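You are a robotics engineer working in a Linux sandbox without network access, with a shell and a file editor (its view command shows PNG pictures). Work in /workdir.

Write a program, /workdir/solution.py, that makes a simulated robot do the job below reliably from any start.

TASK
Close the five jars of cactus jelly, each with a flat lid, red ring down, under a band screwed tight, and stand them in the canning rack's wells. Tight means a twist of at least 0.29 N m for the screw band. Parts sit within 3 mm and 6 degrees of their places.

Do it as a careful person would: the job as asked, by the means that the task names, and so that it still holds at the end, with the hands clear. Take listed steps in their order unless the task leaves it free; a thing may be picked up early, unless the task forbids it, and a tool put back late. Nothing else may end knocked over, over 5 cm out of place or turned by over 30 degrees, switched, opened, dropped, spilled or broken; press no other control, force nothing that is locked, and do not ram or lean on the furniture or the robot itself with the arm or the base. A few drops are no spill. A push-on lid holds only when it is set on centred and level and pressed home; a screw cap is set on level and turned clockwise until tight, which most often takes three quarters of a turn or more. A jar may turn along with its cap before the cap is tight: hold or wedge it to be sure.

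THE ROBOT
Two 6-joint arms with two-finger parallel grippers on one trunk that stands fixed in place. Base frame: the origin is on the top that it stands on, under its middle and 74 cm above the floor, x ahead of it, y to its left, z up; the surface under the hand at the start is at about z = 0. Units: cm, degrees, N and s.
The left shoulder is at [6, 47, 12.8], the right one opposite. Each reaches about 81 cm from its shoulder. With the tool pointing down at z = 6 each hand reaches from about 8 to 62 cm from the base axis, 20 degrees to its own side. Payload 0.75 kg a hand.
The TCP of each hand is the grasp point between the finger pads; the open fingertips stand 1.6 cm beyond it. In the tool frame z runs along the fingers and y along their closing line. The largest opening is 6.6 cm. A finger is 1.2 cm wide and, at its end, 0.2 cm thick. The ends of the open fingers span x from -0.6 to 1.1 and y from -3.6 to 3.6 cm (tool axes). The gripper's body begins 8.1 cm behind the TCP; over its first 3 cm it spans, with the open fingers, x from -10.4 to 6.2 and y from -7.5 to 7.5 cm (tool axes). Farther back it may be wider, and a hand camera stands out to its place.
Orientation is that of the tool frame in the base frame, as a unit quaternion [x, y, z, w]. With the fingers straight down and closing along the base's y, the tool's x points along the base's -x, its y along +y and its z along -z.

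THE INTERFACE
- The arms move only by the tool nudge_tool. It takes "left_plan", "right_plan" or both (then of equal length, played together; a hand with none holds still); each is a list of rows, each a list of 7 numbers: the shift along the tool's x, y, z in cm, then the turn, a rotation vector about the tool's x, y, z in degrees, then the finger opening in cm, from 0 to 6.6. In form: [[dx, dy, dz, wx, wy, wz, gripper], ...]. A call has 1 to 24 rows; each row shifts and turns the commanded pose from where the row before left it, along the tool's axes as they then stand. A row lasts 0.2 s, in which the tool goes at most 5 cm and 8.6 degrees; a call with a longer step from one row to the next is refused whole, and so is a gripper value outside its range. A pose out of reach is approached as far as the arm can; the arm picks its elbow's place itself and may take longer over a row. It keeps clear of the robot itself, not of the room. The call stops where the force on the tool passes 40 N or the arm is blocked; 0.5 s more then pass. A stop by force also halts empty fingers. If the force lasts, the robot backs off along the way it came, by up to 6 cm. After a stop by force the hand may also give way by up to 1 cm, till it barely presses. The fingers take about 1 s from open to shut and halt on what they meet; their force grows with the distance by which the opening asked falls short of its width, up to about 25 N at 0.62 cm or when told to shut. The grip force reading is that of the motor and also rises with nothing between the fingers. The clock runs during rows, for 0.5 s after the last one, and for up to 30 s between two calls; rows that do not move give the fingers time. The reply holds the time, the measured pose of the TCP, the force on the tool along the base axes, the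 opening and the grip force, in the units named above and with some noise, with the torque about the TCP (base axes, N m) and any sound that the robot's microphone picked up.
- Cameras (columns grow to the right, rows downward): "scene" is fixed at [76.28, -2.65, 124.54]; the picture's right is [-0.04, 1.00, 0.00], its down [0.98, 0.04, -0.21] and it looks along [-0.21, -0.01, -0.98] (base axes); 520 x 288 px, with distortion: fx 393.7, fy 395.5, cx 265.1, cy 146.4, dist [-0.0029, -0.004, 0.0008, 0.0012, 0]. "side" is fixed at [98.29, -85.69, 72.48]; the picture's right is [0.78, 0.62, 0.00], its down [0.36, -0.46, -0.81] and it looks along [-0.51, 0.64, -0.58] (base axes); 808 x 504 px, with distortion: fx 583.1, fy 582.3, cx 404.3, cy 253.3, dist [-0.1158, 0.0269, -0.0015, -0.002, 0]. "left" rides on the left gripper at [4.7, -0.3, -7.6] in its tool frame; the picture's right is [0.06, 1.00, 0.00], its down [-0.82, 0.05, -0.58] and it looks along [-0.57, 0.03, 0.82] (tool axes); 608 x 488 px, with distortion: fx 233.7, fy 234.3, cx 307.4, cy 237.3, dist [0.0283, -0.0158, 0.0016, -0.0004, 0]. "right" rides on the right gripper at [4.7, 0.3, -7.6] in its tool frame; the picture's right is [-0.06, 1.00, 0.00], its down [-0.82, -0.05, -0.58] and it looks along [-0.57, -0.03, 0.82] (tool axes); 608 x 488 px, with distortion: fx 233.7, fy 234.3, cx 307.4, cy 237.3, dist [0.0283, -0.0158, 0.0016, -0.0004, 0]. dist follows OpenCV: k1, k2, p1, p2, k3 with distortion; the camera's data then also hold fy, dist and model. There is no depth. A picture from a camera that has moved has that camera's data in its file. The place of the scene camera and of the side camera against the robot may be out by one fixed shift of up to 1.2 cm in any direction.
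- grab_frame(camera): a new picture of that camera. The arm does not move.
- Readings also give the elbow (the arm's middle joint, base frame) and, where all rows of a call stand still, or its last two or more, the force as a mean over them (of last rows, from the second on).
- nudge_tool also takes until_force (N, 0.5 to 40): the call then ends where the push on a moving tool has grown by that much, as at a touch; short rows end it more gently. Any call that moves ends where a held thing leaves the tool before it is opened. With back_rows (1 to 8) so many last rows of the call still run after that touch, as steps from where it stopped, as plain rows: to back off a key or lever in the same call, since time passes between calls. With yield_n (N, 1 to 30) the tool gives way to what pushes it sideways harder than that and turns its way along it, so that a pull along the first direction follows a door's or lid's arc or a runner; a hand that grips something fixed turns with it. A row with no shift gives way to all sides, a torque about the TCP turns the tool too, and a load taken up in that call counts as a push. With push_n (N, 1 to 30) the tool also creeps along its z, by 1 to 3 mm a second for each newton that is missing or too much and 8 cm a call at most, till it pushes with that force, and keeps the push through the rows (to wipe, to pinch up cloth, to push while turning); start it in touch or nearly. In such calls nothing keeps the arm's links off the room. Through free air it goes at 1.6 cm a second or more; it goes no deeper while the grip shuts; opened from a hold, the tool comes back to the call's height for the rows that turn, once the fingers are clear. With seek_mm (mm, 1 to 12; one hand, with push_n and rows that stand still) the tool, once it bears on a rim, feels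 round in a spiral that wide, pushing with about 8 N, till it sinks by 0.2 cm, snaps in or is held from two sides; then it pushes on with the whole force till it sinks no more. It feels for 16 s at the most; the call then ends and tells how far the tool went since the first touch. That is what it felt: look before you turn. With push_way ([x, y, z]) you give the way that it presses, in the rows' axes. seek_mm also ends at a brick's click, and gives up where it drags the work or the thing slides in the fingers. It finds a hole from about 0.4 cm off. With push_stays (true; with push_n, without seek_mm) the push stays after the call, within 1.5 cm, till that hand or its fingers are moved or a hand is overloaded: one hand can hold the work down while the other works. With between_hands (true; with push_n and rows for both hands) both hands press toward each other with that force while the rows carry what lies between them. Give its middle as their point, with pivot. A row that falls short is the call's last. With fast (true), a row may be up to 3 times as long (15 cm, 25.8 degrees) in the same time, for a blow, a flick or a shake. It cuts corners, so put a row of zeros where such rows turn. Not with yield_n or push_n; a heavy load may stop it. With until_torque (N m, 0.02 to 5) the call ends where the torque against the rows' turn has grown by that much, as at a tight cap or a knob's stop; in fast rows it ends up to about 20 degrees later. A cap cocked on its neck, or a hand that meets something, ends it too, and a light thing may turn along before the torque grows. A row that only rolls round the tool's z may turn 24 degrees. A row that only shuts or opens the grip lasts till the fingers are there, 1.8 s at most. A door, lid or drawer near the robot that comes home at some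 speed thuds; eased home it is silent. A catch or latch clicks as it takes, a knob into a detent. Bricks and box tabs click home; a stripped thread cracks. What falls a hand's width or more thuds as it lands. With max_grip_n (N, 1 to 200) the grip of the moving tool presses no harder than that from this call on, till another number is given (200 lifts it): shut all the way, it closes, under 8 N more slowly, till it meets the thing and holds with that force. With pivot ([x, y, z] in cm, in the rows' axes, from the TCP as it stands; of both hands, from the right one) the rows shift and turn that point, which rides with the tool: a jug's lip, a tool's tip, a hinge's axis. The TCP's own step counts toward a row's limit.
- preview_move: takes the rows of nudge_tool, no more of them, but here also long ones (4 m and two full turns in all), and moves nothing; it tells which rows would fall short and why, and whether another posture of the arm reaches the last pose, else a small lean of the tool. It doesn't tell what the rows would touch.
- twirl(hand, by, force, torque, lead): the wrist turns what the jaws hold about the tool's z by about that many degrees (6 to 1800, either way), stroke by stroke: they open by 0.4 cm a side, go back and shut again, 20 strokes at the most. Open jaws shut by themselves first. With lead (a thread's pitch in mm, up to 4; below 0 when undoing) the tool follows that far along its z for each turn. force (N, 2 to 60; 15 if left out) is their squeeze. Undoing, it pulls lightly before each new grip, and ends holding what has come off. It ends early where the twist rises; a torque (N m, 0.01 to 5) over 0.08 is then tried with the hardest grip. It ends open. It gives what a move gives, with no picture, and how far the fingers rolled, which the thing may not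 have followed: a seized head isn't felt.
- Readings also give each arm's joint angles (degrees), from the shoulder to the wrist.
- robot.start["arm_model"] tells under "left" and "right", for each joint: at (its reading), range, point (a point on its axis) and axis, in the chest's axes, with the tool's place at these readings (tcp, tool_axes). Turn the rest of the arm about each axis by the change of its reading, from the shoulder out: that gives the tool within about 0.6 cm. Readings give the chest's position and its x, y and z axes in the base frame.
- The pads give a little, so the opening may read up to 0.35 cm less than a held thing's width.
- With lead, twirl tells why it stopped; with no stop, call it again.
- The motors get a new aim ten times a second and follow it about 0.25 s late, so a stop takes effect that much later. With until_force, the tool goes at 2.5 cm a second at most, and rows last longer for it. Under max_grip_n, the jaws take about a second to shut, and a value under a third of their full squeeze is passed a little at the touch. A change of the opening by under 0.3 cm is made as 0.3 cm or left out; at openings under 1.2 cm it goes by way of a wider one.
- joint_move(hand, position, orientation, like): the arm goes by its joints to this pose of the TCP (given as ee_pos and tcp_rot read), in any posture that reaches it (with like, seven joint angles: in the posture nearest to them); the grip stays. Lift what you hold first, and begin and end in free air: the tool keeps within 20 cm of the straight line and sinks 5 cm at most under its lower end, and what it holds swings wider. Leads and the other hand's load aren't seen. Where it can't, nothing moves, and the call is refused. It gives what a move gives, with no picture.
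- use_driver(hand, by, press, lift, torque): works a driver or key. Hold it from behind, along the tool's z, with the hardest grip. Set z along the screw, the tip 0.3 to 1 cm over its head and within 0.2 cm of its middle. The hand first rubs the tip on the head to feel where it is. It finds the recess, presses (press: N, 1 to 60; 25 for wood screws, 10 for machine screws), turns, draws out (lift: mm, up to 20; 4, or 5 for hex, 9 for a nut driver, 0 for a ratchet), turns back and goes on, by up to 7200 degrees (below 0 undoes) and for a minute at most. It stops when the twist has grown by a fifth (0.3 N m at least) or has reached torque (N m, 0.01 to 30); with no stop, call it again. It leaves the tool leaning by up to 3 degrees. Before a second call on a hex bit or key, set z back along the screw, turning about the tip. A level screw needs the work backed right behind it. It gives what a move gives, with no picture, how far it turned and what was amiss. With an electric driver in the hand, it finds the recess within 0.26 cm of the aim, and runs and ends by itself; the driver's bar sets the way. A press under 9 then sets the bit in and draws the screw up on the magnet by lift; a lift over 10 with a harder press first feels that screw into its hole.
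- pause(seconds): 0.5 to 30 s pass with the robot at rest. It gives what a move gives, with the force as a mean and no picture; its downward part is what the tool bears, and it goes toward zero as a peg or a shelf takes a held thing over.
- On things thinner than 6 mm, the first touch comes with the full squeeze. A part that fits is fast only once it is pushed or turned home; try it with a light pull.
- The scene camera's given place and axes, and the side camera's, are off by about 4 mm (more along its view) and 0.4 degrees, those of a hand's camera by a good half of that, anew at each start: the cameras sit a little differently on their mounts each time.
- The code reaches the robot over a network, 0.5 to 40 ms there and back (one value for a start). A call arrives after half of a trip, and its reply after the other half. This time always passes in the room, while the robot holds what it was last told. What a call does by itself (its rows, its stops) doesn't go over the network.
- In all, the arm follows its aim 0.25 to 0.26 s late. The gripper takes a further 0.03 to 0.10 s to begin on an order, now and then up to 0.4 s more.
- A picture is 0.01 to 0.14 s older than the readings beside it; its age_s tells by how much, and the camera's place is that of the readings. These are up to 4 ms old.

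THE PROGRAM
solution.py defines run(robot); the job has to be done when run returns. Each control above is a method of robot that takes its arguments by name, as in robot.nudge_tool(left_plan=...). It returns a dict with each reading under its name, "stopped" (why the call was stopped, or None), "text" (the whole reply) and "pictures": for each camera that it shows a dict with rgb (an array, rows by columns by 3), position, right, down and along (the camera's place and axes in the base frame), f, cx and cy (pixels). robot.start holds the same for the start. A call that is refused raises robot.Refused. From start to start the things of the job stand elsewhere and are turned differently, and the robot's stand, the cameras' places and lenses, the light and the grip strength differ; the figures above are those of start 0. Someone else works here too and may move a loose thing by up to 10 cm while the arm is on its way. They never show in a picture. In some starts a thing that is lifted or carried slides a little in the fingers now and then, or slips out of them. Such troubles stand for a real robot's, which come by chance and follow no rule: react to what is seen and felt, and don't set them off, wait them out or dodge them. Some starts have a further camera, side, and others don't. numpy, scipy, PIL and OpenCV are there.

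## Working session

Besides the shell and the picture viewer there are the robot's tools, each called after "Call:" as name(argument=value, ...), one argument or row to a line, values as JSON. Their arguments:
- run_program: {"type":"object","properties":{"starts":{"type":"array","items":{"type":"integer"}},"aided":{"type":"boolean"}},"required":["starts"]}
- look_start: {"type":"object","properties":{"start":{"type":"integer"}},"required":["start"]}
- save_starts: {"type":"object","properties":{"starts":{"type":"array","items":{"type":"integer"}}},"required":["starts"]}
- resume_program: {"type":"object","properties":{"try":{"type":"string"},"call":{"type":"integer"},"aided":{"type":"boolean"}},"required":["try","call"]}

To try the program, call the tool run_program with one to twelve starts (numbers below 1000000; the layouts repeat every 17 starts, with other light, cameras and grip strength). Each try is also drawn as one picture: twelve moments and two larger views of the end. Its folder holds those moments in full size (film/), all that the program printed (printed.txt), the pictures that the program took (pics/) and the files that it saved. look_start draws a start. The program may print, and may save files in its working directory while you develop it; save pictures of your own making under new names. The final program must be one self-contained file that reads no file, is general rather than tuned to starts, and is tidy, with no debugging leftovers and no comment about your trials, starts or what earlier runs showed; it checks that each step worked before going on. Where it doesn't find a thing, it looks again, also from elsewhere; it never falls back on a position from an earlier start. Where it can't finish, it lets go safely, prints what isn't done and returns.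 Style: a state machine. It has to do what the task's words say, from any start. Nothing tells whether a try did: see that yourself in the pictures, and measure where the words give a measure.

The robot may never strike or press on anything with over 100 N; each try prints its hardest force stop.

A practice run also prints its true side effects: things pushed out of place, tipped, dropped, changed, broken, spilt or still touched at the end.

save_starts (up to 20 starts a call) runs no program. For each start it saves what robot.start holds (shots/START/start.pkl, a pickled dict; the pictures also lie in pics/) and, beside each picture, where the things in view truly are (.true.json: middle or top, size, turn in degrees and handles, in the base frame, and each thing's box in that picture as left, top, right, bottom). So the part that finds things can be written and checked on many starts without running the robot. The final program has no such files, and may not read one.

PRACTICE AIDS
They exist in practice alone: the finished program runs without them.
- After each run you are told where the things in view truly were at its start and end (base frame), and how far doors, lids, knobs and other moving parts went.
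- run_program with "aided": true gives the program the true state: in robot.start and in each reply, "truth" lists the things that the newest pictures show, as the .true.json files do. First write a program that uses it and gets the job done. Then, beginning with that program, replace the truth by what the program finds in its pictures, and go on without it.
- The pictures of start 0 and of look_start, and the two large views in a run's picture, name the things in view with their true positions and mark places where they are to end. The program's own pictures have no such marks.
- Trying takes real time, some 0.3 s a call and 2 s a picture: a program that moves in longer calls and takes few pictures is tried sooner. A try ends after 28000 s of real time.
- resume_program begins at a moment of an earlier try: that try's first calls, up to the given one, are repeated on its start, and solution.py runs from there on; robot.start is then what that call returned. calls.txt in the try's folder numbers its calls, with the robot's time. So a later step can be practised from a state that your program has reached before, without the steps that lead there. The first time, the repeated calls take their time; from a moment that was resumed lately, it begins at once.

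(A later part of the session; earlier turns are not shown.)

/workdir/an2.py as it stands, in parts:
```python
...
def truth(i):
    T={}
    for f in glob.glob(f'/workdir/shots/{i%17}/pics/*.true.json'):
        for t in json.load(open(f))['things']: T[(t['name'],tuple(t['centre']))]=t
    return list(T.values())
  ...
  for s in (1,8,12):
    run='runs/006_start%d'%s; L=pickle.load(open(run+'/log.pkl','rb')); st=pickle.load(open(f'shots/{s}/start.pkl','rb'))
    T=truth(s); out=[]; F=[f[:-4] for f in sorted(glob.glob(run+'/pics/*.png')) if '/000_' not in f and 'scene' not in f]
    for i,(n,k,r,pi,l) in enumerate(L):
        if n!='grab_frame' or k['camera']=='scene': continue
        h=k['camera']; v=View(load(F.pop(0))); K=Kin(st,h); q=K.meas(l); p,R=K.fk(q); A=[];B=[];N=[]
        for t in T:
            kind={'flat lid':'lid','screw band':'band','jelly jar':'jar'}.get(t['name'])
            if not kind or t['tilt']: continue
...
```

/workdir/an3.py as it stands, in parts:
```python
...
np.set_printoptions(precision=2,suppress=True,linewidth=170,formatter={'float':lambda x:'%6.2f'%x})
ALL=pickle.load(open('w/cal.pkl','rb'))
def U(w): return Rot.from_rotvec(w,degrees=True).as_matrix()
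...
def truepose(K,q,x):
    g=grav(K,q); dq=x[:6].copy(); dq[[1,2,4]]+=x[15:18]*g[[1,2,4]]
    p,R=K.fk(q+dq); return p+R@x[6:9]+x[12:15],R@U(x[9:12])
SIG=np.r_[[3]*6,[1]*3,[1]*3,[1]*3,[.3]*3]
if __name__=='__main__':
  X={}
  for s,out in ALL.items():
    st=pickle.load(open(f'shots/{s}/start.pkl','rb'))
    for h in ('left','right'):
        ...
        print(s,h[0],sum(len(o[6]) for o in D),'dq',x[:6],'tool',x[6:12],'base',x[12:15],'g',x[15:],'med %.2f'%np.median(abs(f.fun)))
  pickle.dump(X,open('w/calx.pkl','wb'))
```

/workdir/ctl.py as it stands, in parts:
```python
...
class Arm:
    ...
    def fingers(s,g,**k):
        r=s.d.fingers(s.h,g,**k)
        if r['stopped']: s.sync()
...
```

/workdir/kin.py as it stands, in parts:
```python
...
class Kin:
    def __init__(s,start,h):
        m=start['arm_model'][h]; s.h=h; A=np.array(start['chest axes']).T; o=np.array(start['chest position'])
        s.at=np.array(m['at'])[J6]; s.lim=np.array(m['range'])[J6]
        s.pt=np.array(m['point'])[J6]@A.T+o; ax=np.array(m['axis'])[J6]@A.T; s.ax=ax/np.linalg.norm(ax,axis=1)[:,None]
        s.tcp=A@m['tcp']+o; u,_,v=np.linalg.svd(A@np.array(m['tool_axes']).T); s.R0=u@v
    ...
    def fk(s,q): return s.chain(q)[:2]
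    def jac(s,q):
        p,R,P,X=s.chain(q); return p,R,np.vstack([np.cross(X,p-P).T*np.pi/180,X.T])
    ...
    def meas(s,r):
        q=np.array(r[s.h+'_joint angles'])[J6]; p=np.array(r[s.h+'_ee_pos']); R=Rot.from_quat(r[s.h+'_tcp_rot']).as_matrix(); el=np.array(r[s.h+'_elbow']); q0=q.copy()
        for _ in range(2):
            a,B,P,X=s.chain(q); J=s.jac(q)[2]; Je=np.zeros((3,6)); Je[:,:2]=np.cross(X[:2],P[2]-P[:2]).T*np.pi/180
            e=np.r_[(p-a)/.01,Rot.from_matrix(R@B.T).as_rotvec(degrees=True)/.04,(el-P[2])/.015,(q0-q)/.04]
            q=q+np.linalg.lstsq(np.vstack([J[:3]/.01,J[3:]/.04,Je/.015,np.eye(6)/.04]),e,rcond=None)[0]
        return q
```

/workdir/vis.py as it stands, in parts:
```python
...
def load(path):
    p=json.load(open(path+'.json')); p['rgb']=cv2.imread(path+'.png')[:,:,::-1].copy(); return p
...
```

```bash
cd /workdir; mkdir -p src; cat > src/a_base.py <<'EOF'
import itertools

import cv2
import numpy as np
from scipy.optimize import least_squares
from scipy.spatial.transform import Rotation

UP = np.array([0.0, 0.0, 1.0])
EX, EY = np.array([1.0, 0.0, 0.0]), np.array([0.0, 1.0, 0.0])


# ---------------------------------------------------------------- geometry

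def unit(v):
    return v / np.maximum(np.linalg.norm(v, axis=-1, keepdims=True), 1e-9)


def size(v):
    return float(np.linalg.norm(v))


def turn(axis, degrees):
    x, y, z = axis
    cross = np.array([[0, -z, y], [z, 0, -x], [-y, x, 0]], float)
    a = np.radians(degrees)
    return np.eye(3) + np.sin(a) * cross + (1 - np.cos(a)) * cross @ cross


def to_matrix(vector):
    return turn(unit(np.asarray(vector, float)), size(vector))


def to_vector(matrix):
    return Rotation.from_matrix(matrix).as_rotvec(degrees=True)


def angle_between(a, b):
    return float(np.degrees(np.arctan2(size(np.cross(a, b)), np.dot(a, b))))


def swing(a, b):
    """The shortest rotation that takes direction a to direction b."""
    return turn(unit(np.cross(a, b)), angle_between(a, b))


def heading(degrees):
    return turn(UP, degrees)[:, 0]


def bearing(v):
    return float(np.degrees(np.arctan2(v[1], v[0])))


def wrap(degrees):
    return (degrees + 180.0) % 360.0 - 180.0


def at_height(p, z):
    return np.array([p[0], p[1], z], float)


def apart(a, b):
    """Distance seen from above."""
    return size(np.asarray(a)[:2] - np.asarray(b)[:2])


def attitude(yaw, pitch=0.0, roll=0.0):
    """Tool axes: fingers down, swung toward the heading yaw by pitch, rolled about themselves."""
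    return turn(UP, yaw) @ turn(EY, 180.0 - pitch) @ turn(UP, roll)


def spokes(normal, count):
    a = unit(np.cross(normal, EY if abs(normal[1]) < 0.9 else EX))
    t = np.linspace(0, 2 * np.pi, count, endpoint=False)[:, None]
    return np.cos(t) * a + np.sin(t) * np.cross(normal, a)

EOF
cat > src/b_vision.py <<'EOF'

# ---------------------------------------------------------------- pictures

GREY, RED, GOLD = range(3)
ALL, NEAR, FAR = 0, 1, -1

# Circular edges of each part, from the middle of its top:
# radius, height, rounding, the side of the part that shows it, channel, sign of the outward step.
EDGES = {
    "lid": [(3.31, 0.0, 0.0, ALL, GREY, 0), (2.85, 0.0, 0.0, ALL, GREY, 0), (2.60, -0.12, 0.0, ALL, GREY, 0),
            (1.20, -0.12, 0.0, ALL, GREY, 0), (1.00, -0.07, 0.0, ALL, GREY, 0)],
    "band": [(2.87, -0.05, 0.0, ALL, GREY, 0), (2.87, -0.05, 0.0, NEAR, GOLD, 1),
             (3.30, -0.30, 0.30, FAR, GOLD, -1), (3.60, -1.50, 0.10, NEAR, GOLD, -1)],
    "jar": [(2.88, 0.0, 0.0, NEAR, RED, -1), (2.88, -0.62, 0.0, FAR, RED, -1),
            (3.20, -0.43, 0.0, NEAR, GREY, 0), (3.18, 0.0, 0.0, FAR, GREY, 0)],
}

# A finger in the tool frame, y counted outward from its pad.
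TIP_Z, TIP_FRONT, TIP_BACK, TIP_THICK = 1.56, -0.09, 0.88, 0.21
FRONT_EDGE, BACK_EDGE = np.array([-1.09, 0.30, -3.0]), np.array([0.30, 0.64, -1.5])


class Shot:
    """A picture and the pose of its camera."""

    def __init__(self, picture):
        self.image = np.asarray(picture["rgb"], np.float32)
        self.origin = np.array(picture["position"], float)
        u, _, v = np.linalg.svd(np.array([picture["right"], picture["down"], picture["along"]], float))
        self.axes = u @ v
        self.focal = np.array([picture["f"], picture.get("fy", picture["f"])], float)
        self.middle = np.array([picture["cx"], picture["cy"]], float)
        self.dist = np.array(picture.get("dist", [0.0] * 5), float)
        self.clear = np.zeros(self.image.shape[:2], np.uint8)
        self.clear[3:-3, 3:-3] = 1
        self.slope_cache = {}

    def move(self, shift, rotation):
        self.origin = rotation @ self.origin + shift
        self.axes = self.axes @ rotation.T

    def project(self, points):
        q = (np.asarray(points, float) - self.origin) @ self.axes.T
        depth = np.maximum(q[..., 2], 0.05)
        x, y = q[..., 0] / depth, q[..., 1] / depth
        r = np.minimum(x * x + y * y, 3.0)
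        k1, k2, p1, p2, k3 = self.dist
        gain = 1 + r * (k1 + r * (k2 + r * k3))
        bent = [x * gain + 2 * p1 * x * y + p2 * (r + 2 * x * x), y * gain + p1 * (r + 2 * y * y) + 2 * p2 * x * y]
        return np.stack(bent, -1) * self.focal + self.middle

    def ray(self, pixels):
        lens = np.array([[self.focal[0], 0, self.middle[0]], [0, self.focal[1], self.middle[1]], [0, 0, 1]])
        q = cv2.undistortPoints(np.asarray(pixels, float).reshape(-1, 1, 2), lens, self.dist).reshape(-1, 2)
        return unit(np.c_[q, np.ones(len(q))] @ self.axes)

    def depth(self, point):
        return float((point - self.origin) @ self.axes[2])

    @staticmethod
    def pick(layer, pixels, mode=cv2.INTER_LINEAR):
        grid = np.asarray(pixels, np.float32)
        grid = grid if grid.ndim == 3 else grid.reshape(-1, 1, 2)
        return cv2.remap(layer, grid, None, mode).reshape(np.shape(pixels)[:-1] + layer.shape[2:])

    def shows(self, pixels):
        return self.pick(self.clear, pixels, cv2.INTER_NEAREST) > 0

    def colours(self, points):
        pixels = self.project(points)
        return self.pick(self.image, pixels)[self.shows(pixels)]

    def slopes(self, channel, blur):
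        """The channel's gradient, along columns and along rows."""
        if (channel, blur) not in self.slope_cache:
            image = cv2.GaussianBlur(self.image, (0, 0), blur)
            r, g, b = np.moveaxis(image, 2, 0)
            if channel == GREY:
                layer = np.dstack([90 * np.log((r + g + b) / 3 + 50), 260 * (r - b) / (r + b + 60)])
            elif channel == RED:
                layer = 150 * (r - g) / (r + g + 30)
            else:
                layer = 200 * ((r + g) / 2 - b) / ((r + g) / 2 + b + 40)
            gain = max(1.0, blur) / 8
            self.slope_cache[channel, blur] = [cv2.Sobel(layer, -1, i, 1 - i) * gain for i in (1, 0)]
        return self.slope_cache[channel, blur]

    def edge_strength(self, pixels, outward, channel, sign, blur):
        """How sharply the channel steps across an edge at these pixels (points by samples)."""
        gx, gy = (self.pick(layer, pixels) for layer in self.slopes(channel, blur))
        nx, ny = outward[:, None, 0].astype(np.float32), outward[:, None, 1].astype(np.float32)
        if channel == GREY:
            nx, ny = nx[..., None], ny[..., None]
        across, along = gx * nx + gy * ny, gx * ny - gy * nx
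        if channel == GREY:
            return np.linalg.norm(across, axis=-1) - 0.7 * np.linalg.norm(along, axis=-1)
        return sign * across - 0.7 * np.abs(along)

    def hide(self, points, margin=0):
        """Marks the outline of these points as not to be read."""
        hull = cv2.convexHull(np.clip(self.project(points), -4000, 4000).astype(np.int32))
        cv2.fillConvexPoly(self.clear, hull, 0)
        if margin:
            cv2.polylines(self.clear, [hull], True, 0, 2 * margin)

    def hide_fingers(self, position, axes, opening):
        front, back = np.array([TIP_FRONT, 0, TIP_Z]), np.array([TIP_BACK, 0, TIP_Z])
        outer = back + [0, TIP_THICK, 0]
        blade = [front, back, outer, front + 2.4 * FRONT_EDGE, outer + 3.2 * BACK_EDGE, [-2.0, 3.0, -5.6]]
        root = list(itertools.product((-2.0, 2.35), (0.75, 4.4), (-3.3, -6.5)))
        for part, side in itertools.product((blade, root), (1, -1)):
            self.hide(position + ((np.array(part) + [0, opening / 2, 0]) * [1, side, 1]) @ axes.T, 4)
        palm = np.array(list(itertools.product((-8.0, -1.5), (-6.0, 6.0), (-6.3, -7.5))))
        self.hide(position + palm @ axes.T)


def best_along(strength, steps):
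    """For each row of samples, where its peak lies, and how high it is."""
    rows = np.arange(len(strength))
    i = np.clip(strength.argmax(1), 1, len(steps) - 2)
    before, peak, after = strength[rows, i - 1], strength[rows, i], strength[rows, i + 1]
    bend = np.minimum(before - 2 * peak + after, -1e-6)
    where = steps[i] + np.clip(0.5 * (before - after) / bend, -1, 1) * (steps[1] - steps[0])
    return where, np.where((peak >= before) & (peak >= after), peak, 0.0)


def finger_edges(opening):
    """Points on the fingers' outline as the hand camera sees it, and the way it runs there."""
    front, back = np.array([TIP_FRONT, opening / 2, TIP_Z]), np.array([TIP_BACK, opening / 2, TIP_Z])
    long, short = np.linspace(0.12, 1, 10)[:, None], np.linspace(0.2, 0.8, 6)[:, None]
    points = np.vstack([back + [0, TIP_THICK, 0] + long * BACK_EDGE, back + short * (front - back),
                        front + long * FRONT_EDGE])
    ways = np.vstack([0 * long + BACK_EDGE, 0 * short + back - front, 0 * long - FRONT_EDGE])
    return np.vstack([points, points * [1, -1, 1]]), np.vstack([ways, ways * [-1, 1, -1]])


def camera_error(shot, opening, guess):
    """How far a hand camera truly sits from its given place, told by the fingers. The shot is in tool axes."""
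    points, ways = finger_edges(opening)
    light = cv2.GaussianBlur(np.log(shot.image.mean(2) + 30), (0, 0), 0.7)
    shift = np.array(guess, float)
    for span in (14, 9, 5, 3, 2):
        pixels = shot.project(points - shift)
        along = unit(shot.project(points - shift + 0.01 * ways) - pixels)
        outward = np.c_[along[:, 1], -along[:, 0]]
        steps = np.arange(-span, span + 0.1, 0.5)
        line = pixels[:, None] + steps[:, None] * outward[:, None]
        rise = shot.pick(light, line + 0.5 * outward[:, None]) - shot.pick(light, line - 0.5 * outward[:, None])
        where, height = best_along(np.sign(rise.sum()) * rise, steps)
        found, good = pixels + where[:, None] * outward, height > 0.05

        def misfit(x):
            return np.r_[np.sum((shot.project(points - x) - found) * outward, 1)[good], x]

        shift = least_squares(misfit, shift, loss="cauchy", f_scale=span / 4).x
    return shift, float(np.sum(np.abs(misfit(shift)[:-3]) < 0.8) / len(points))


class Sighting:
    """A round part as fitted in one picture: the middle of its top, its axis, and how well it fits."""

    def __init__(self, centre, normal, quality=0.0, shown=0.0, spread=None):
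        self.centre, self.normal, self.quality, self.shown, self.spread = centre, normal, quality, shown, spread


def edge_points(shot, edge, centre, normal, count):
    radius, height, rounding, side = edge[:4]
    out = spokes(normal, count)
    along = np.cross(normal, out)
    points = centre + height * normal + radius * out
    sight = unit(shot.origin - points)
    if rounding:
        points = points + rounding * unit(np.cross(along, sight)) * np.sign(sight @ normal)[:, None]
    facing = np.sum(out * sight, 1)
    return points, along, np.ones(count, bool) if side == ALL else side * facing > 0


def edge_pixels(shot, edge, centre, normal, count):
    points, along, facing = edge_points(shot, edge, centre, normal, count)
    pixels = shot.project(points)
    way = unit(shot.project(points + 0.01 * along) - pixels)
    outward = np.c_[way[:, 1], -way[:, 0]]
    return pixels, outward * np.sign(np.sum(outward * (pixels - pixels.mean(0)))), facing


def slide_search(shot, edges, centre, normal, reach, deep):
    """Slides the part's edges over the picture, by up to reach cm across and deep cm in depth."""
    depth = shot.depth(centre)
    span = max(2.0, reach * shot.focal[0] / depth)
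    step = max(1.0, span / 14)
    blur = 0.8 if step < 1.3 else 1.4 if step < 2.4 else 2.2
    grid = np.arange(-span, span + 0.01, step)
    shifts = np.array([s for s in itertools.product(grid, grid) if np.hypot(*s) <= span + 0.01], np.float32)
    growth = max(edge[0] for edge in edges) * shot.focal[0] / depth * deep / depth
    pivot, best = shot.project(centre), (-1.0, None, None)
    drawn = [edge_pixels(shot, edge, centre, normal, int(14 * edge[0]) + 4) for edge in edges]
    for scale in 1 + np.linspace(-1, 1, 2 * int(np.ceil(growth / step)) + 1) * deep / depth:
        total, count, whole = 0.0, 0.0, 0
        for edge, (pixels, outward, facing) in zip(edges, drawn):
            if facing.any():
                at = (pivot + (pixels[facing] - pivot) * scale).astype(np.float32)[:, None] + shifts
                strength = np.maximum(shot.edge_strength(at, outward[facing], *edge[4:], blur), 0)
                shown = shot.shows(at)
                total = total + np.sum(shown * strength / (strength + 4), 0)
                count, whole = count + shown.sum(0), whole + facing.sum()
        score = total / (count + 0.25 * whole + 1e-6)
        if score.max() > best[0]:
            best = (score.max(), shifts[score.argmax()], scale)
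    ray = shot.ray(pivot + best[1])[0]
    return shot.origin + ray * depth / best[2] / (ray @ shot.axes[2])


def find_edges(shot, edges, centre, normal, span):
    """The picture's edge points next to the part's drawn edges."""
    steps, found, shown, whole = np.arange(-span - 0.5, span + 0.6, 0.5), [], 0, 0
    for edge in edges:
        count = int(26 * edge[0]) + 4
        pixels, outward, facing = edge_pixels(shot, edge, centre, normal, count)
        strength = shot.edge_strength(pixels[:, None] + steps[:, None] * outward[:, None], outward, *edge[4:], 0.8)
        where, height = best_along(strength, steps)
        usable = facing & shot.shows(pixels)
        good = usable & (height > 1.2)
        found.append((edge, count, good, (pixels + where[:, None] * outward)[good], outward[good],
                      (height / (height + 3))[good] ** 0.5))
        shown, whole = shown + usable.sum(), whole + facing.sum()
    return found, shown, whole


def edge_misfit(shot, found, centre, normal):
    return np.concatenate([
        weight * np.sum((shot.project(edge_points(shot, edge, centre, normal, count)[0][good]) - at) * outward, 1)
        for edge, count, good, at, outward, weight in found])


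def locate(shot, kind, centre, normal=UP, reach=1.0, deep=0.5, lean=3.0):
    """Fits a part near a guess; reach, deep (cm) and lean (degrees) tell how far off the guess may be."""
    edges, centre, normal = EDGES[kind], np.array(centre, float), unit(np.array(normal, float))
    if shot.depth(centre) < 4:
        return Sighting(centre, normal)
    guess, sight = centre, unit(centre - shot.origin)
    while reach > 0.12:
        centre = slide_search(shot, edges, centre, normal, reach, deep)
        reach, deep = reach / 4, deep / 2
    tips = spokes(normal, 4)[:2]
    slack = max(2 * deep, 0.3)

    def pose(x):
        return centre + x[:3], unit(normal + np.radians(x[3:]) @ tips)

    x = np.zeros(5)
    for span in (2.5, 2.0, 1.5, 1.5):
        found, shown, whole = find_edges(shot, edges, *pose(x), span)
        if sum(len(f[3]) for f in found) < 15:
            return Sighting(centre, normal, 0.0, shown / max(whole, 1))

        def misfit(y):
            return np.r_[edge_misfit(shot, found, *pose(y)), 1.5 * y[3:] / lean, 0.3 * y[:3],
                         0.3 * (centre + y[:3] - guess) @ sight / slack]

        fit = least_squares(misfit, x, loss="cauchy", f_scale=span / 4, x_scale=[1, 1, 1, 10, 10], xtol=1e-3, ftol=1e-3)
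        x = fit.x
    close = np.abs(fit.fun[:-6]) < 0.55
    spread = np.linalg.inv(fit.jac.T @ fit.jac + 1e-6 * np.eye(5))
    return Sighting(*pose(x), close.sum() / max(shown, 1), shown / max(whole, 1), spread)


def draw(shot, kind, seen, canvas, zoom=1, corner=(0, 0), colour=(0, 255, 0)):  # DEV
    for edge in EDGES[kind]:  # DEV
        pixels, _, facing = edge_pixels(shot, edge, seen.centre, seen.normal, 40)  # DEV
        for p in ((pixels - corner + 0.5) * zoom - 0.5)[facing & shot.shows(pixels)]:  # DEV
            cv2.circle(canvas, (int(p[0] * 16), int(p[1] * 16)), 12, colour, -1, 8, 4)  # DEV
EOF
cat > lib.py <<'EOF'
import glob
for _f in sorted(glob.glob('/workdir/src/*.py')): exec(compile(open(_f).read(),_f,'exec'))
EOF
cat > an6.py <<'EOF'
from lib import *
import pickle,json,sys,time
from kin import Kin
from vis import load
from an2 import truth
import an3
X=pickle.load(open('w/calx.pkl','rb'))
TOP={'lid':2.55,'band':2.65,'jar':10.6}
def shots(s):
    run='runs/006_start%d'%s; L=pickle.load(open(run+'/log.pkl','rb')); st=pickle.load(open(f'shots/{s}/start.pkl','rb'))
    F=[f[:-4] for f in sorted(glob.glob(run+'/pics/*.png')) if '/000_' not in f and 'scene' not in f]; out=[]
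    for n,k,r,pi,l in L:
        if n!='grab_frame' or k['camera']=='scene': continue
        h=k['camera']; v=Shot(load(F.pop(0))); K=Kin(st,h); q=K.meas(l); p,R=K.fk(q); v.move(-R.T@p,R.T); v.h=h; v.K=K; v.q=q
        v.err=camera_error(v,6.6,np.zeros(3)); out.append(v)
    for h in ('left','right'):
        E=np.array([v.err[0] for v in out if v.h==h]); m=np.median(E,0); o=np.mean([v.origin for v in out if v.h==h],0)
        print(s,h,m,E.std(0),min(v.err[1] for v in out if v.h==h))
        for v in out:
            if v.h==h: v.origin=v.origin+m; v.hide_fingers(np.zeros(3),np.eye(3),6.6)
    return out
if __name__=='__main__':
  ALL={}; ims=[]; rng=np.random.default_rng(0)
  for s in (1,8,12):
    ALL[s]=[]
    for v in shots(s):
        pt,Rt=an3.truepose(v.K,v.q,X[s,v.h]); p,R=v.K.fk(v.q); A=[];B=[];N=[];S=[]
        for t in truth(s):
            kind={'flat lid':'lid','screw band':'band','jelly jar':'jar'}.get(t['name'])
            if not kind or t['tilt']: continue
            c=np.array([*t['centre'][:2],TOP[kind]]); ct=Rt.T@(c-pt)
            if size(ct-v.origin)>36 or v.shows(v.project(ct+3*spokes(Rt[2],20))).mean()<.5: continue
            o=locate(v,kind,ct,Rt[2],reach=1.2,deep=1.0)
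            if rng.random()<.16:
                u=v.project(o.centre); half=int(4.5*234/v.depth(o.centre)); z=200/(2*half); cor=(u-half).astype(int)
                im=cv2.warpAffine(np.where(v.clear[...,None],v.image,v.image*.5+[60,0,60]).astype(np.uint8),np.array([[z,0,(-cor[0]+.5)*z-.5],[0,z,(-cor[1]+.5)*z-.5]]),(200,200),flags=cv2.INTER_CUBIC)
                draw(v,kind,o,im,z,cor); cv2.putText(im,'%.2f %.2f d%.0f'%(o.quality,o.shown,v.depth(o.centre)),(2,12),0,.45,(0,0,255)); ims.append(im)
            if o.quality>.4: A.append(c);B.append(R@o.centre+p);N.append(R@o.normal);S.append((kind,o))
        ALL[s].append((v.h,v.q,p,R,R@v.origin+p,None,np.array(A),np.array(B),np.array(N)))
  pickle.dump(ALL,open('w/cal.pkl','wb'))
  ims=(ims+[ims[0]*0]*40)[:32]; cv2.imwrite('w/a.png',np.vstack([np.hstack(ims[i:i+8]) for i in range(0,32,8)])[:,:,::-1])
EOF
time python3 an6.py; python3 an3.py
```

```text
1 left [  0.31   0.11  -0.12] [  0.09   0.08   0.05] 0.6730769230769231
1 right [  0.28   0.05  -0.35] [  0.06   0.03   0.03] 0.9038461538461539
8 left [ -0.11   0.37   0.13] [  0.09   0.11   0.02] 0.7307692307692307
8 right [  0.35   0.08  -0.34] [  0.04   0.06   0.03] 0.8461538461538461
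12 left [ -0.07  -0.14   0.20] [  0.08   0.07   0.05] 0.6346153846153846
12 right [  0.08   0.04  -0.08] [  0.05   0.04   0.03] 0.6730769230769231
1 l 56 dq [  0.88   0.10   0.34  -2.87  -1.76  -0.44] tool [ -0.13   0.12  -0.12  -0.09  -0.05   0.05] base [ -0.87  -0.27  -0.26] g [  0.01  -0.19   0.01] med 0.54
1 r 23 dq [  0.52   0.10  -0.87  -1.21   2.04  -0.98] tool [ -0.09   0.15   0.11  -0.07  -0.19  -0.10] base [  0.62  -0.18  -0.12] g [ -0.00   0.09   0.04] med 0.50
8 l 62 dq [ -0.68  -0.11   0.42   2.06  -1.20  -0.19] tool [ -0.03  -0.14  -0.07   0.05  -0.10   0.02] base [ -0.24   0.30   0.00] g [  0.01  -0.07  -0.04] med 0.44
8 r 23 dq [  1.35   0.74  -0.02  -5.00  -1.31  -1.90] tool [ -0.13  -0.04  -0.03   0.03  -0.44  -0.15] base [ -0.67   0.59  -0.01] g [ -0.05  -0.08   0.03] med 0.39
12 l 58 dq [ -0.94   0.62   0.20   2.53  -3.07  -0.09] tool [ -0.21   0.07  -0.12  -0.22  -0.01   0.01] base [ -1.00   0.07   0.54] g [ -0.03   0.04  -0.15] med 0.62
12 r 27 dq [  0.25   0.87  -0.26   0.58   1.16  -1.34] tool [ -0.10   0.10   0.22   0.03   0.03  -0.13] base [  0.16  -0.56   0.51] g [ -0.06   0.00  -0.07] med 0.35
real	0m27.139s
user	0m26.660s
sys	0m0.540s
```

View /workdir/w/a.png

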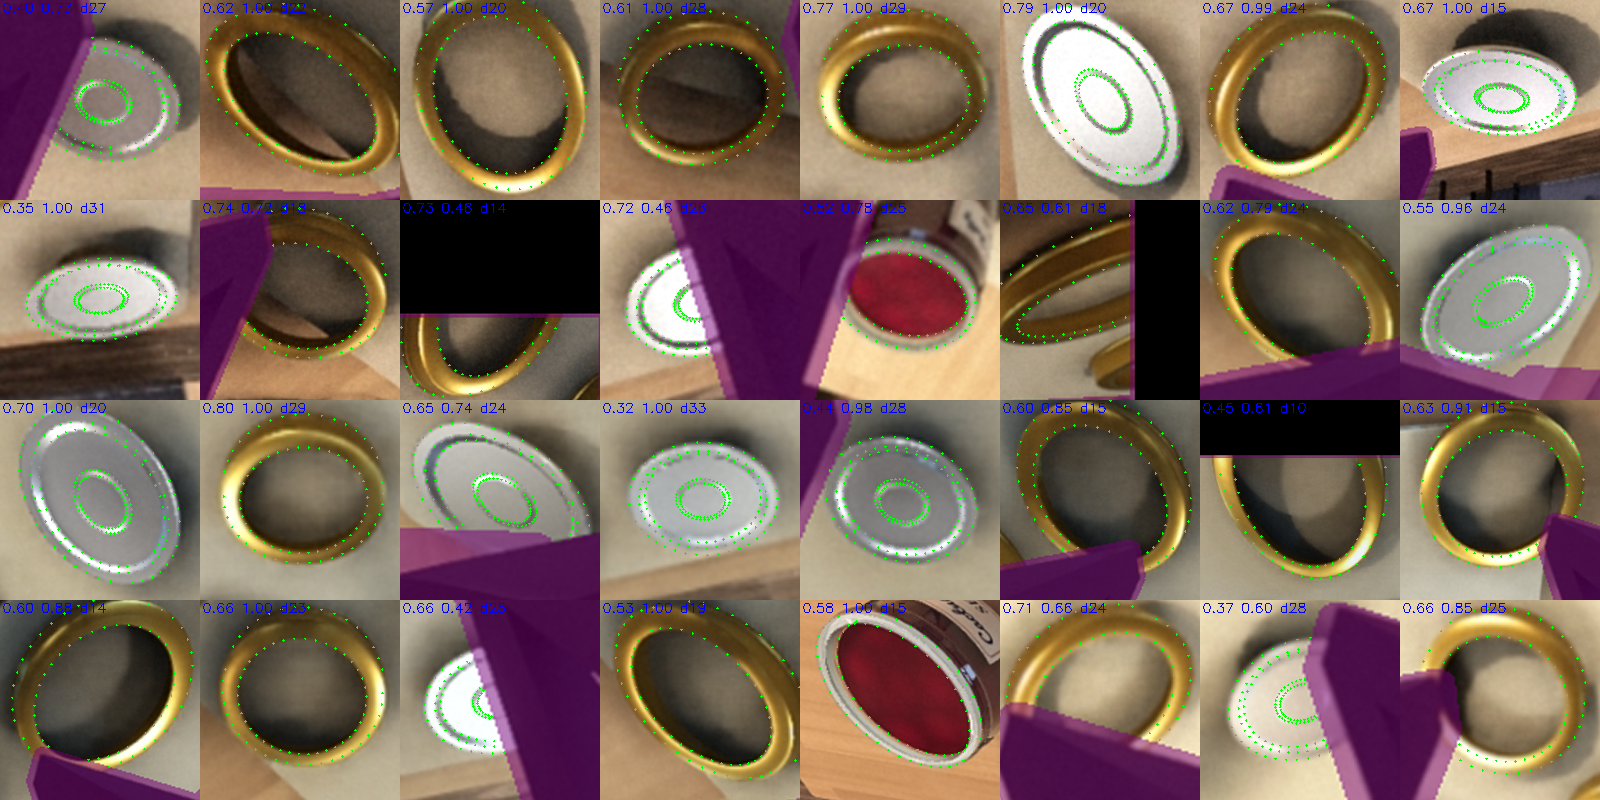

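```bash
cd /workdir && ls && cat src/a_base.py && cat src/b_vision.py
```

```text
__pycache__
an1.py
an2.py
an3.py
an4.py
an5.py
an6.py
ctl.py
dev.py
kin.py
lib.py
mont.py
pics
plot.py
runs
shots
solution.py
src
start0
vis.py
w
import itertools

import cv2
import numpy as np
from scipy.optimize import least_squares
from scipy.spatial.transform import Rotation

UP = np.array([0.0, 0.0, 1.0])
EX, EY = np.array([1.0, 0.0, 0.0]), np.array([0.0, 1.0, 0.0])


# ---------------------------------------------------------------- geometry

def unit(v):
    return v / np.maximum(np.linalg.norm(v, axis=-1, keepdims=True), 1e-9)


def size(v):
    return float(np.linalg.norm(v))


def turn(axis, degrees):
    x, y, z = axis
    cross = np.array([[0, -z, y], [z, 0, -x], [-y, x, 0]], float)
    a = np.radians(degrees)
    return np.eye(3) + np.sin(a) * cross + (1 - np.cos(a)) * cross @ cross


def to_matrix(vector):
    return turn(unit(np.asarray(vector, float)), size(vector))


def to_vector(matrix):
    return Rotation.from_matrix(matrix).as_rotvec(degrees=True)


def angle_between(a, b):
    return float(np.degrees(np.arctan2(size(np.cross(a, b)), np.dot(a, b))))


def swing(a, b):
    """The shortest rotation that takes direction a to direction b."""
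    return turn(unit(np.cross(a, b)), angle_between(a, b))


def heading(degrees):
    return turn(UP, degrees)[:, 0]


def bearing(v):
    return float(np.degrees(np.arctan2(v[1], v[0])))


def wrap(degrees):
    return (degrees + 180.0) % 360.0 - 180.0


def at_height(p, z):
    return np.array([p[0], p[1], z], float)


def apart(a, b):
    """Distance seen from above."""
    return size(np.asarray(a)[:2] - np.asarray(b)[:2])


def attitude(yaw, pitch=0.0, roll=0.0):
    """Tool axes: fingers down, swung toward the heading yaw by pitch, rolled about themselves."""
    return turn(UP, yaw) @ turn(EY, 180.0 - pitch) @ turn(UP, roll)


def spokes(normal, count):
    a = unit(np.cross(normal, EY if abs(normal[1]) < 0.9 else EX))
    t = np.linspace(0, 2 * np.pi, count, endpoint=False)[:, None]
    return np.cos(t) * a + np.sin(t) * np.cross(normal, a)


# ---------------------------------------------------------------- pictures

GREY, RED, GOLD = range(3)
ALL, NEAR, FAR = 0, 1, -1

# Circular edges of each part, from the middle of its top:
# radius, height, rounding, the side of the part that shows it, channel, sign of the outward step.
EDGES = {
    "lid": [(3.31, 0.0, 0.0, ALL, GREY, 0), (2.85, 0.0, 0.0, ALL, GREY, 0), (2.60, -0.12, 0.0, ALL, GREY, 0),
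            (1.20, -0.12, 0.0, ALL, GREY, 0), (1.00, -0.07, 0.0, ALL, GREY, 0)],
    "band": [(2.87, -0.05, 0.0, ALL, GREY, 0), (2.87, -0.05, 0.0, NEAR, GOLD, 1),
             (3.30, -0.30, 0.30, FAR, GOLD, -1), (3.60, -1.50, 0.10, NEAR, GOLD, -1)],
    "jar": [(2.88, 0.0, 0.0, NEAR, RED, -1), (2.88, -0.62, 0.0, FAR, RED, -1),
            (3.20, -0.43, 0.0, NEAR, GREY, 0), (3.18, 0.0, 0.0, FAR, GREY, 0)],
}

# A finger in the tool frame, y counted outward from its pad.
TIP_Z, TIP_FRONT, TIP_BACK, TIP_THICK = 1.56, -0.09, 0.88, 0.21
FRONT_EDGE, BACK_EDGE = np.array([-1.09, 0.30, -3.0]), np.array([0.30, 0.64, -1.5])


class Shot:
    """A picture and the pose of its camera."""

    def __init__(self, picture):
        self.image = np.asarray(picture["rgb"], np.float32)
        self.origin = np.array(picture["position"], float)
        u, _, v = np.linalg.svd(np.array([picture["right"], picture["down"], picture["along"]], float))
        self.axes = u @ v
        self.focal = np.array([picture["f"], picture.get("fy", picture["f"])], float)
        self.middle = np.array([picture["cx"], picture["cy"]], float)
        self.dist = np.array(picture.get("dist", [0.0] * 5), float)
        self.clear = np.zeros(self.image.shape[:2], np.uint8)
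        self.clear[3:-3, 3:-3] = 1
        self.slope_cache = {}

    def move(self, shift, rotation):
        self.origin = rotation @ self.origin + shift
        self.axes = self.axes @ rotation.T

    def project(self, points):
        q = (np.asarray(points, float) - self.origin) @ self.axes.T
        depth = np.maximum(q[..., 2], 0.05)
        x, y = q[..., 0] / depth, q[..., 1] / depth
        r = np.minimum(x * x + y * y, 3.0)
        k1, k2, p1, p2, k3 = self.dist
        gain = 1 + r * (k1 + r * (k2 + r * k3))
        bent = [x * gain + 2 * p1 * x * y + p2 * (r + 2 * x * x), y * gain + p1 * (r + 2 * y * y) + 2 * p2 * x * y]
        return np.stack(bent, -1) * self.focal + self.middle

    def ray(self, pixels):
        lens = np.array([[self.focal[0], 0, self.middle[0]], [0, self.focal[1], self.middle[1]], [0, 0, 1]])
        q = cv2.undistortPoints(np.asarray(pixels, float).reshape(-1, 1, 2), lens, self.dist).reshape(-1, 2)
        return unit(np.c_[q, np.ones(len(q))] @ self.axes)

    def depth(self, point):
        return float((point - self.origin) @ self.axes[2])

    @staticmethod
    def pick(layer, pixels, mode=cv2.INTER_LINEAR):
        grid = np.asarray(pixels, np.float32)
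        grid = grid if grid.ndim == 3 else grid.reshape(-1, 1, 2)
        return cv2.remap(layer, grid, None, mode).reshape(np.shape(pixels)[:-1] + layer.shape[2:])

    def shows(self, pixels):
        return self.pick(self.clear, pixels, cv2.INTER_NEAREST) > 0

    def colours(self, points):
        pixels = self.project(points)
        return self.pick(self.image, pixels)[self.shows(pixels)]

    def slopes(self, channel, blur):
        """The channel's gradient, along columns and along rows."""
        if (channel, blur) not in self.slope_cache:
            image = cv2.GaussianBlur(self.image, (0, 0), blur)
            r, g, b = np.moveaxis(image, 2, 0)
            if channel == GREY:
                layer = np.dstack([90 * np.log((r + g + b) / 3 + 50), 260 * (r - b) / (r + b + 60)])
            elif channel == RED:
                layer = 150 * (r - g) / (r + g + 30)
            else:
                layer = 200 * ((r + g) / 2 - b) / ((r + g) / 2 + b + 40)
            gain = max(1.0, blur) / 8
            self.slope_cache[channel, blur] = [cv2.Sobel(layer, -1, i, 1 - i) * gain for i in (1, 0)]
        return self.slope_cache[channel, blur]

    def edge_strength(self, pixels, outward, channel, sign, blur):
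        """How sharply the channel steps across an edge at these pixels (points by samples)."""
        gx, gy = (self.pick(layer, pixels) for layer in self.slopes(channel, blur))
        nx, ny = outward[:, None, 0].astype(np.float32), outward[:, None, 1].astype(np.float32)
        if channel == GREY:
            nx, ny = nx[..., None], ny[..., None]
        across, along = gx * nx + gy * ny, gx * ny - gy * nx
        if channel == GREY:
            return np.linalg.norm(across, axis=-1) - 0.7 * np.linalg.norm(along, axis=-1)
        return sign * across - 0.7 * np.abs(along)

    def hide(self, points, margin=0):
        """Marks the outline of these points as not to be read."""
        hull = cv2.convexHull(np.clip(self.project(points), -4000, 4000).astype(np.int32))
        cv2.fillConvexPoly(self.clear, hull, 0)
        if margin:
            cv2.polylines(self.clear, [hull], True, 0, 2 * margin)

    def hide_fingers(self, position, axes, opening):
        front, back = np.array([TIP_FRONT, 0, TIP_Z]), np.array([TIP_BACK, 0, TIP_Z])
        outer = back + [0, TIP_THICK, 0]
        blade = [front, back, outer, front + 2.4 * FRONT_EDGE, outer + 3.2 * BACK_EDGE, [-2.0, 3.0, -5.6]]
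        root = list(itertools.product((-2.0, 2.35), (0.75, 4.4), (-3.3, -6.5)))
        for part, side in itertools.product((blade, root), (1, -1)):
            self.hide(position + ((np.array(part) + [0, opening / 2, 0]) * [1, side, 1]) @ axes.T, 4)
        palm = np.array(list(itertools.product((-8.0, -1.5), (-6.0, 6.0), (-6.3, -7.5))))
        self.hide(position + palm @ axes.T)


def best_along(strength, steps):
    """For each row of samples, where its peak lies, and how high it is."""
    rows = np.arange(len(strength))
    i = np.clip(strength.argmax(1), 1, len(steps) - 2)
    before, peak, after = strength[rows, i - 1], strength[rows, i], strength[rows, i + 1]
    bend = np.minimum(before - 2 * peak + after, -1e-6)
    where = steps[i] + np.clip(0.5 * (before - after) / bend, -1, 1) * (steps[1] - steps[0])
    return where, np.where((peak >= before) & (peak >= after), peak, 0.0)


def finger_edges(opening):
    """Points on the fingers' outline as the hand camera sees it, and the way it runs there."""
    front, back = np.array([TIP_FRONT, opening / 2, TIP_Z]), np.array([TIP_BACK, opening / 2, TIP_Z])
    long, short = np.linspace(0.12, 1, 10)[:, None], np.linspace(0.2, 0.8, 6)[:, None]
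    points = np.vstack([back + [0, TIP_THICK, 0] + long * BACK_EDGE, back + short * (front - back),
                        front + long * FRONT_EDGE])
    ways = np.vstack([0 * long + BACK_EDGE, 0 * short + back - front, 0 * long - FRONT_EDGE])
    return np.vstack([points, points * [1, -1, 1]]), np.vstack([ways, ways * [-1, 1, -1]])


def camera_error(shot, opening, guess):
    """How far a hand camera truly sits from its given place, told by the fingers. The shot is in tool axes."""
    points, ways = finger_edges(opening)
    light = cv2.GaussianBlur(np.log(shot.image.mean(2) + 30), (0, 0), 0.7)
    shift = np.array(guess, float)
    for span in (14, 9, 5, 3, 2):
        pixels = shot.project(points - shift)
        along = unit(shot.project(points - shift + 0.01 * ways) - pixels)
        outward = np.c_[along[:, 1], -along[:, 0]]
        steps = np.arange(-span, span + 0.1, 0.5)
        line = pixels[:, None] + steps[:, None] * outward[:, None]
        rise = shot.pick(light, line + 0.5 * outward[:, None]) - shot.pick(light, line - 0.5 * outward[:, None])
        where, height = best_along(np.sign(rise.sum()) * rise, steps)
        found, good = pixels + where[:, None] * outward, height > 0.05

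        def misfit(x):
            return np.r_[np.sum((shot.project(points - x) - found) * outward, 1)[good], x]

        shift = least_squares(misfit, shift, loss="cauchy", f_scale=span / 4).x
    return shift, float(np.sum(np.abs(misfit(shift)[:-3]) < 0.8) / len(points))


class Sighting:
    """A round part as fitted in one picture: the middle of its top, its axis, and how well it fits."""

    def __init__(self, centre, normal, quality=0.0, shown=0.0, spread=None):
        self.centre, self.normal, self.quality, self.shown, self.spread = centre, normal, quality, shown, spread


def edge_points(shot, edge, centre, normal, count):
    radius, height, rounding, side = edge[:4]
    out = spokes(normal, count)
    along = np.cross(normal, out)
    points = centre + height * normal + radius * out
    sight = unit(shot.origin - points)
    if rounding:
        points = points + rounding * unit(np.cross(along, sight)) * np.sign(sight @ normal)[:, None]
    facing = np.sum(out * sight, 1)
    return points, along, np.ones(count, bool) if side == ALL else side * facing > 0


def edge_pixels(shot, edge, centre, normal, count):
    points, along, facing = edge_points(shot, edge, centre, normal, count)
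    pixels = shot.project(points)
    way = unit(shot.project(points + 0.01 * along) - pixels)
    outward = np.c_[way[:, 1], -way[:, 0]]
    return pixels, outward * np.sign(np.sum(outward * (pixels - pixels.mean(0)))), facing


def slide_search(shot, edges, centre, normal, reach, deep):
    """Slides the part's edges over the picture, by up to reach cm across and deep cm in depth."""
    depth = shot.depth(centre)
    span = max(2.0, reach * shot.focal[0] / depth)
    step = max(1.0, span / 14)
    blur = 0.8 if step < 1.3 else 1.4 if step < 2.4 else 2.2
    grid = np.arange(-span, span + 0.01, step)
    shifts = np.array([s for s in itertools.product(grid, grid) if np.hypot(*s) <= span + 0.01], np.float32)
    growth = max(edge[0] for edge in edges) * shot.focal[0] / depth * deep / depth
    pivot, best = shot.project(centre), (-1.0, None, None)
    drawn = [edge_pixels(shot, edge, centre, normal, int(14 * edge[0]) + 4) for edge in edges]
    for scale in 1 + np.linspace(-1, 1, 2 * int(np.ceil(growth / step)) + 1) * deep / depth:
        total, count, whole = 0.0, 0.0, 0
        for edge, (pixels, outward, facing) in zip(edges, drawn):
            if facing.any():
                at = (pivot + (pixels[facing] - pivot) * scale).astype(np.float32)[:, None] + shifts
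                strength = np.maximum(shot.edge_strength(at, outward[facing], *edge[4:], blur), 0)
                shown = shot.shows(at)
                total = total + np.sum(shown * strength / (strength + 4), 0)
                count, whole = count + shown.sum(0), whole + facing.sum()
        score = total / (count + 0.25 * whole + 1e-6)
        if score.max() > best[0]:
            best = (score.max(), shifts[score.argmax()], scale)
    ray = shot.ray(pivot + best[1])[0]
    return shot.origin + ray * depth / best[2] / (ray @ shot.axes[2])


def find_edges(shot, edges, centre, normal, span):
    """The picture's edge points next to the part's drawn edges."""
    steps, found, shown, whole = np.arange(-span - 0.5, span + 0.6, 0.5), [], 0, 0
    for edge in edges:
        count = int(26 * edge[0]) + 4
        pixels, outward, facing = edge_pixels(shot, edge, centre, normal, count)
        strength = shot.edge_strength(pixels[:, None] + steps[:, None] * outward[:, None], outward, *edge[4:], 0.8)
        where, height = best_along(strength, steps)
        usable = facing & shot.shows(pixels)
        good = usable & (height > 1.2)
        found.append((edge, count, good, (pixels + where[:, None] * outward)[good], outward[good],
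                      (height / (height + 3))[good] ** 0.5))
        shown, whole = shown + usable.sum(), whole + facing.sum()
    return found, shown, whole


def edge_misfit(shot, found, centre, normal):
    return np.concatenate([
        weight * np.sum((shot.project(edge_points(shot, edge, centre, normal, count)[0][good]) - at) * outward, 1)
        for edge, count, good, at, outward, weight in found])


def locate(shot, kind, centre, normal=UP, reach=1.0, deep=0.5, lean=3.0):
    """Fits a part near a guess; reach, deep (cm) and lean (degrees) tell how far off the guess may be."""
    edges, centre, normal = EDGES[kind], np.array(centre, float), unit(np.array(normal, float))
    if shot.depth(centre) < 4:
        return Sighting(centre, normal)
    guess, sight = centre, unit(centre - shot.origin)
    while reach > 0.12:
        centre = slide_search(shot, edges, centre, normal, reach, deep)
        reach, deep = reach / 4, deep / 2
    tips = spokes(normal, 4)[:2]
    slack = max(2 * deep, 0.3)

    def pose(x):
        return centre + x[:3], unit(normal + np.radians(x[3:]) @ tips)

    x = np.zeros(5)
    for span in (2.5, 2.0, 1.5, 1.5):
        found, shown, whole = find_edges(shot, edges, *pose(x), span)
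        if sum(len(f[3]) for f in found) < 15:
            return Sighting(centre, normal, 0.0, shown / max(whole, 1))

        def misfit(y):
            return np.r_[edge_misfit(shot, found, *pose(y)), 1.5 * y[3:] / lean, 0.3 * y[:3],
                         0.3 * (centre + y[:3] - guess) @ sight / slack]

        fit = least_squares(misfit, x, loss="cauchy", f_scale=span / 4, x_scale=[1, 1, 1, 10, 10], xtol=1e-3, ftol=1e-3)
        x = fit.x
    close = np.abs(fit.fun[:-6]) < 0.55
    spread = np.linalg.inv(fit.jac.T @ fit.jac + 1e-6 * np.eye(5))
    return Sighting(*pose(x), close.sum() / max(shown, 1), shown / max(whole, 1), spread)


def draw(shot, kind, seen, canvas, zoom=1, corner=(0, 0), colour=(0, 255, 0)):  # DEV
    for edge in EDGES[kind]:  # DEV
        pixels, _, facing = edge_pixels(shot, edge, seen.centre, seen.normal, 40)  # DEV
        for p in ((pixels - corner + 0.5) * zoom - 0.5)[facing & shot.shows(pixels)]:  # DEV
            cv2.circle(canvas, (int(p[0] * 16), int(p[1] * 16)), 12, colour, -1, 8, 4)  # DEV
```

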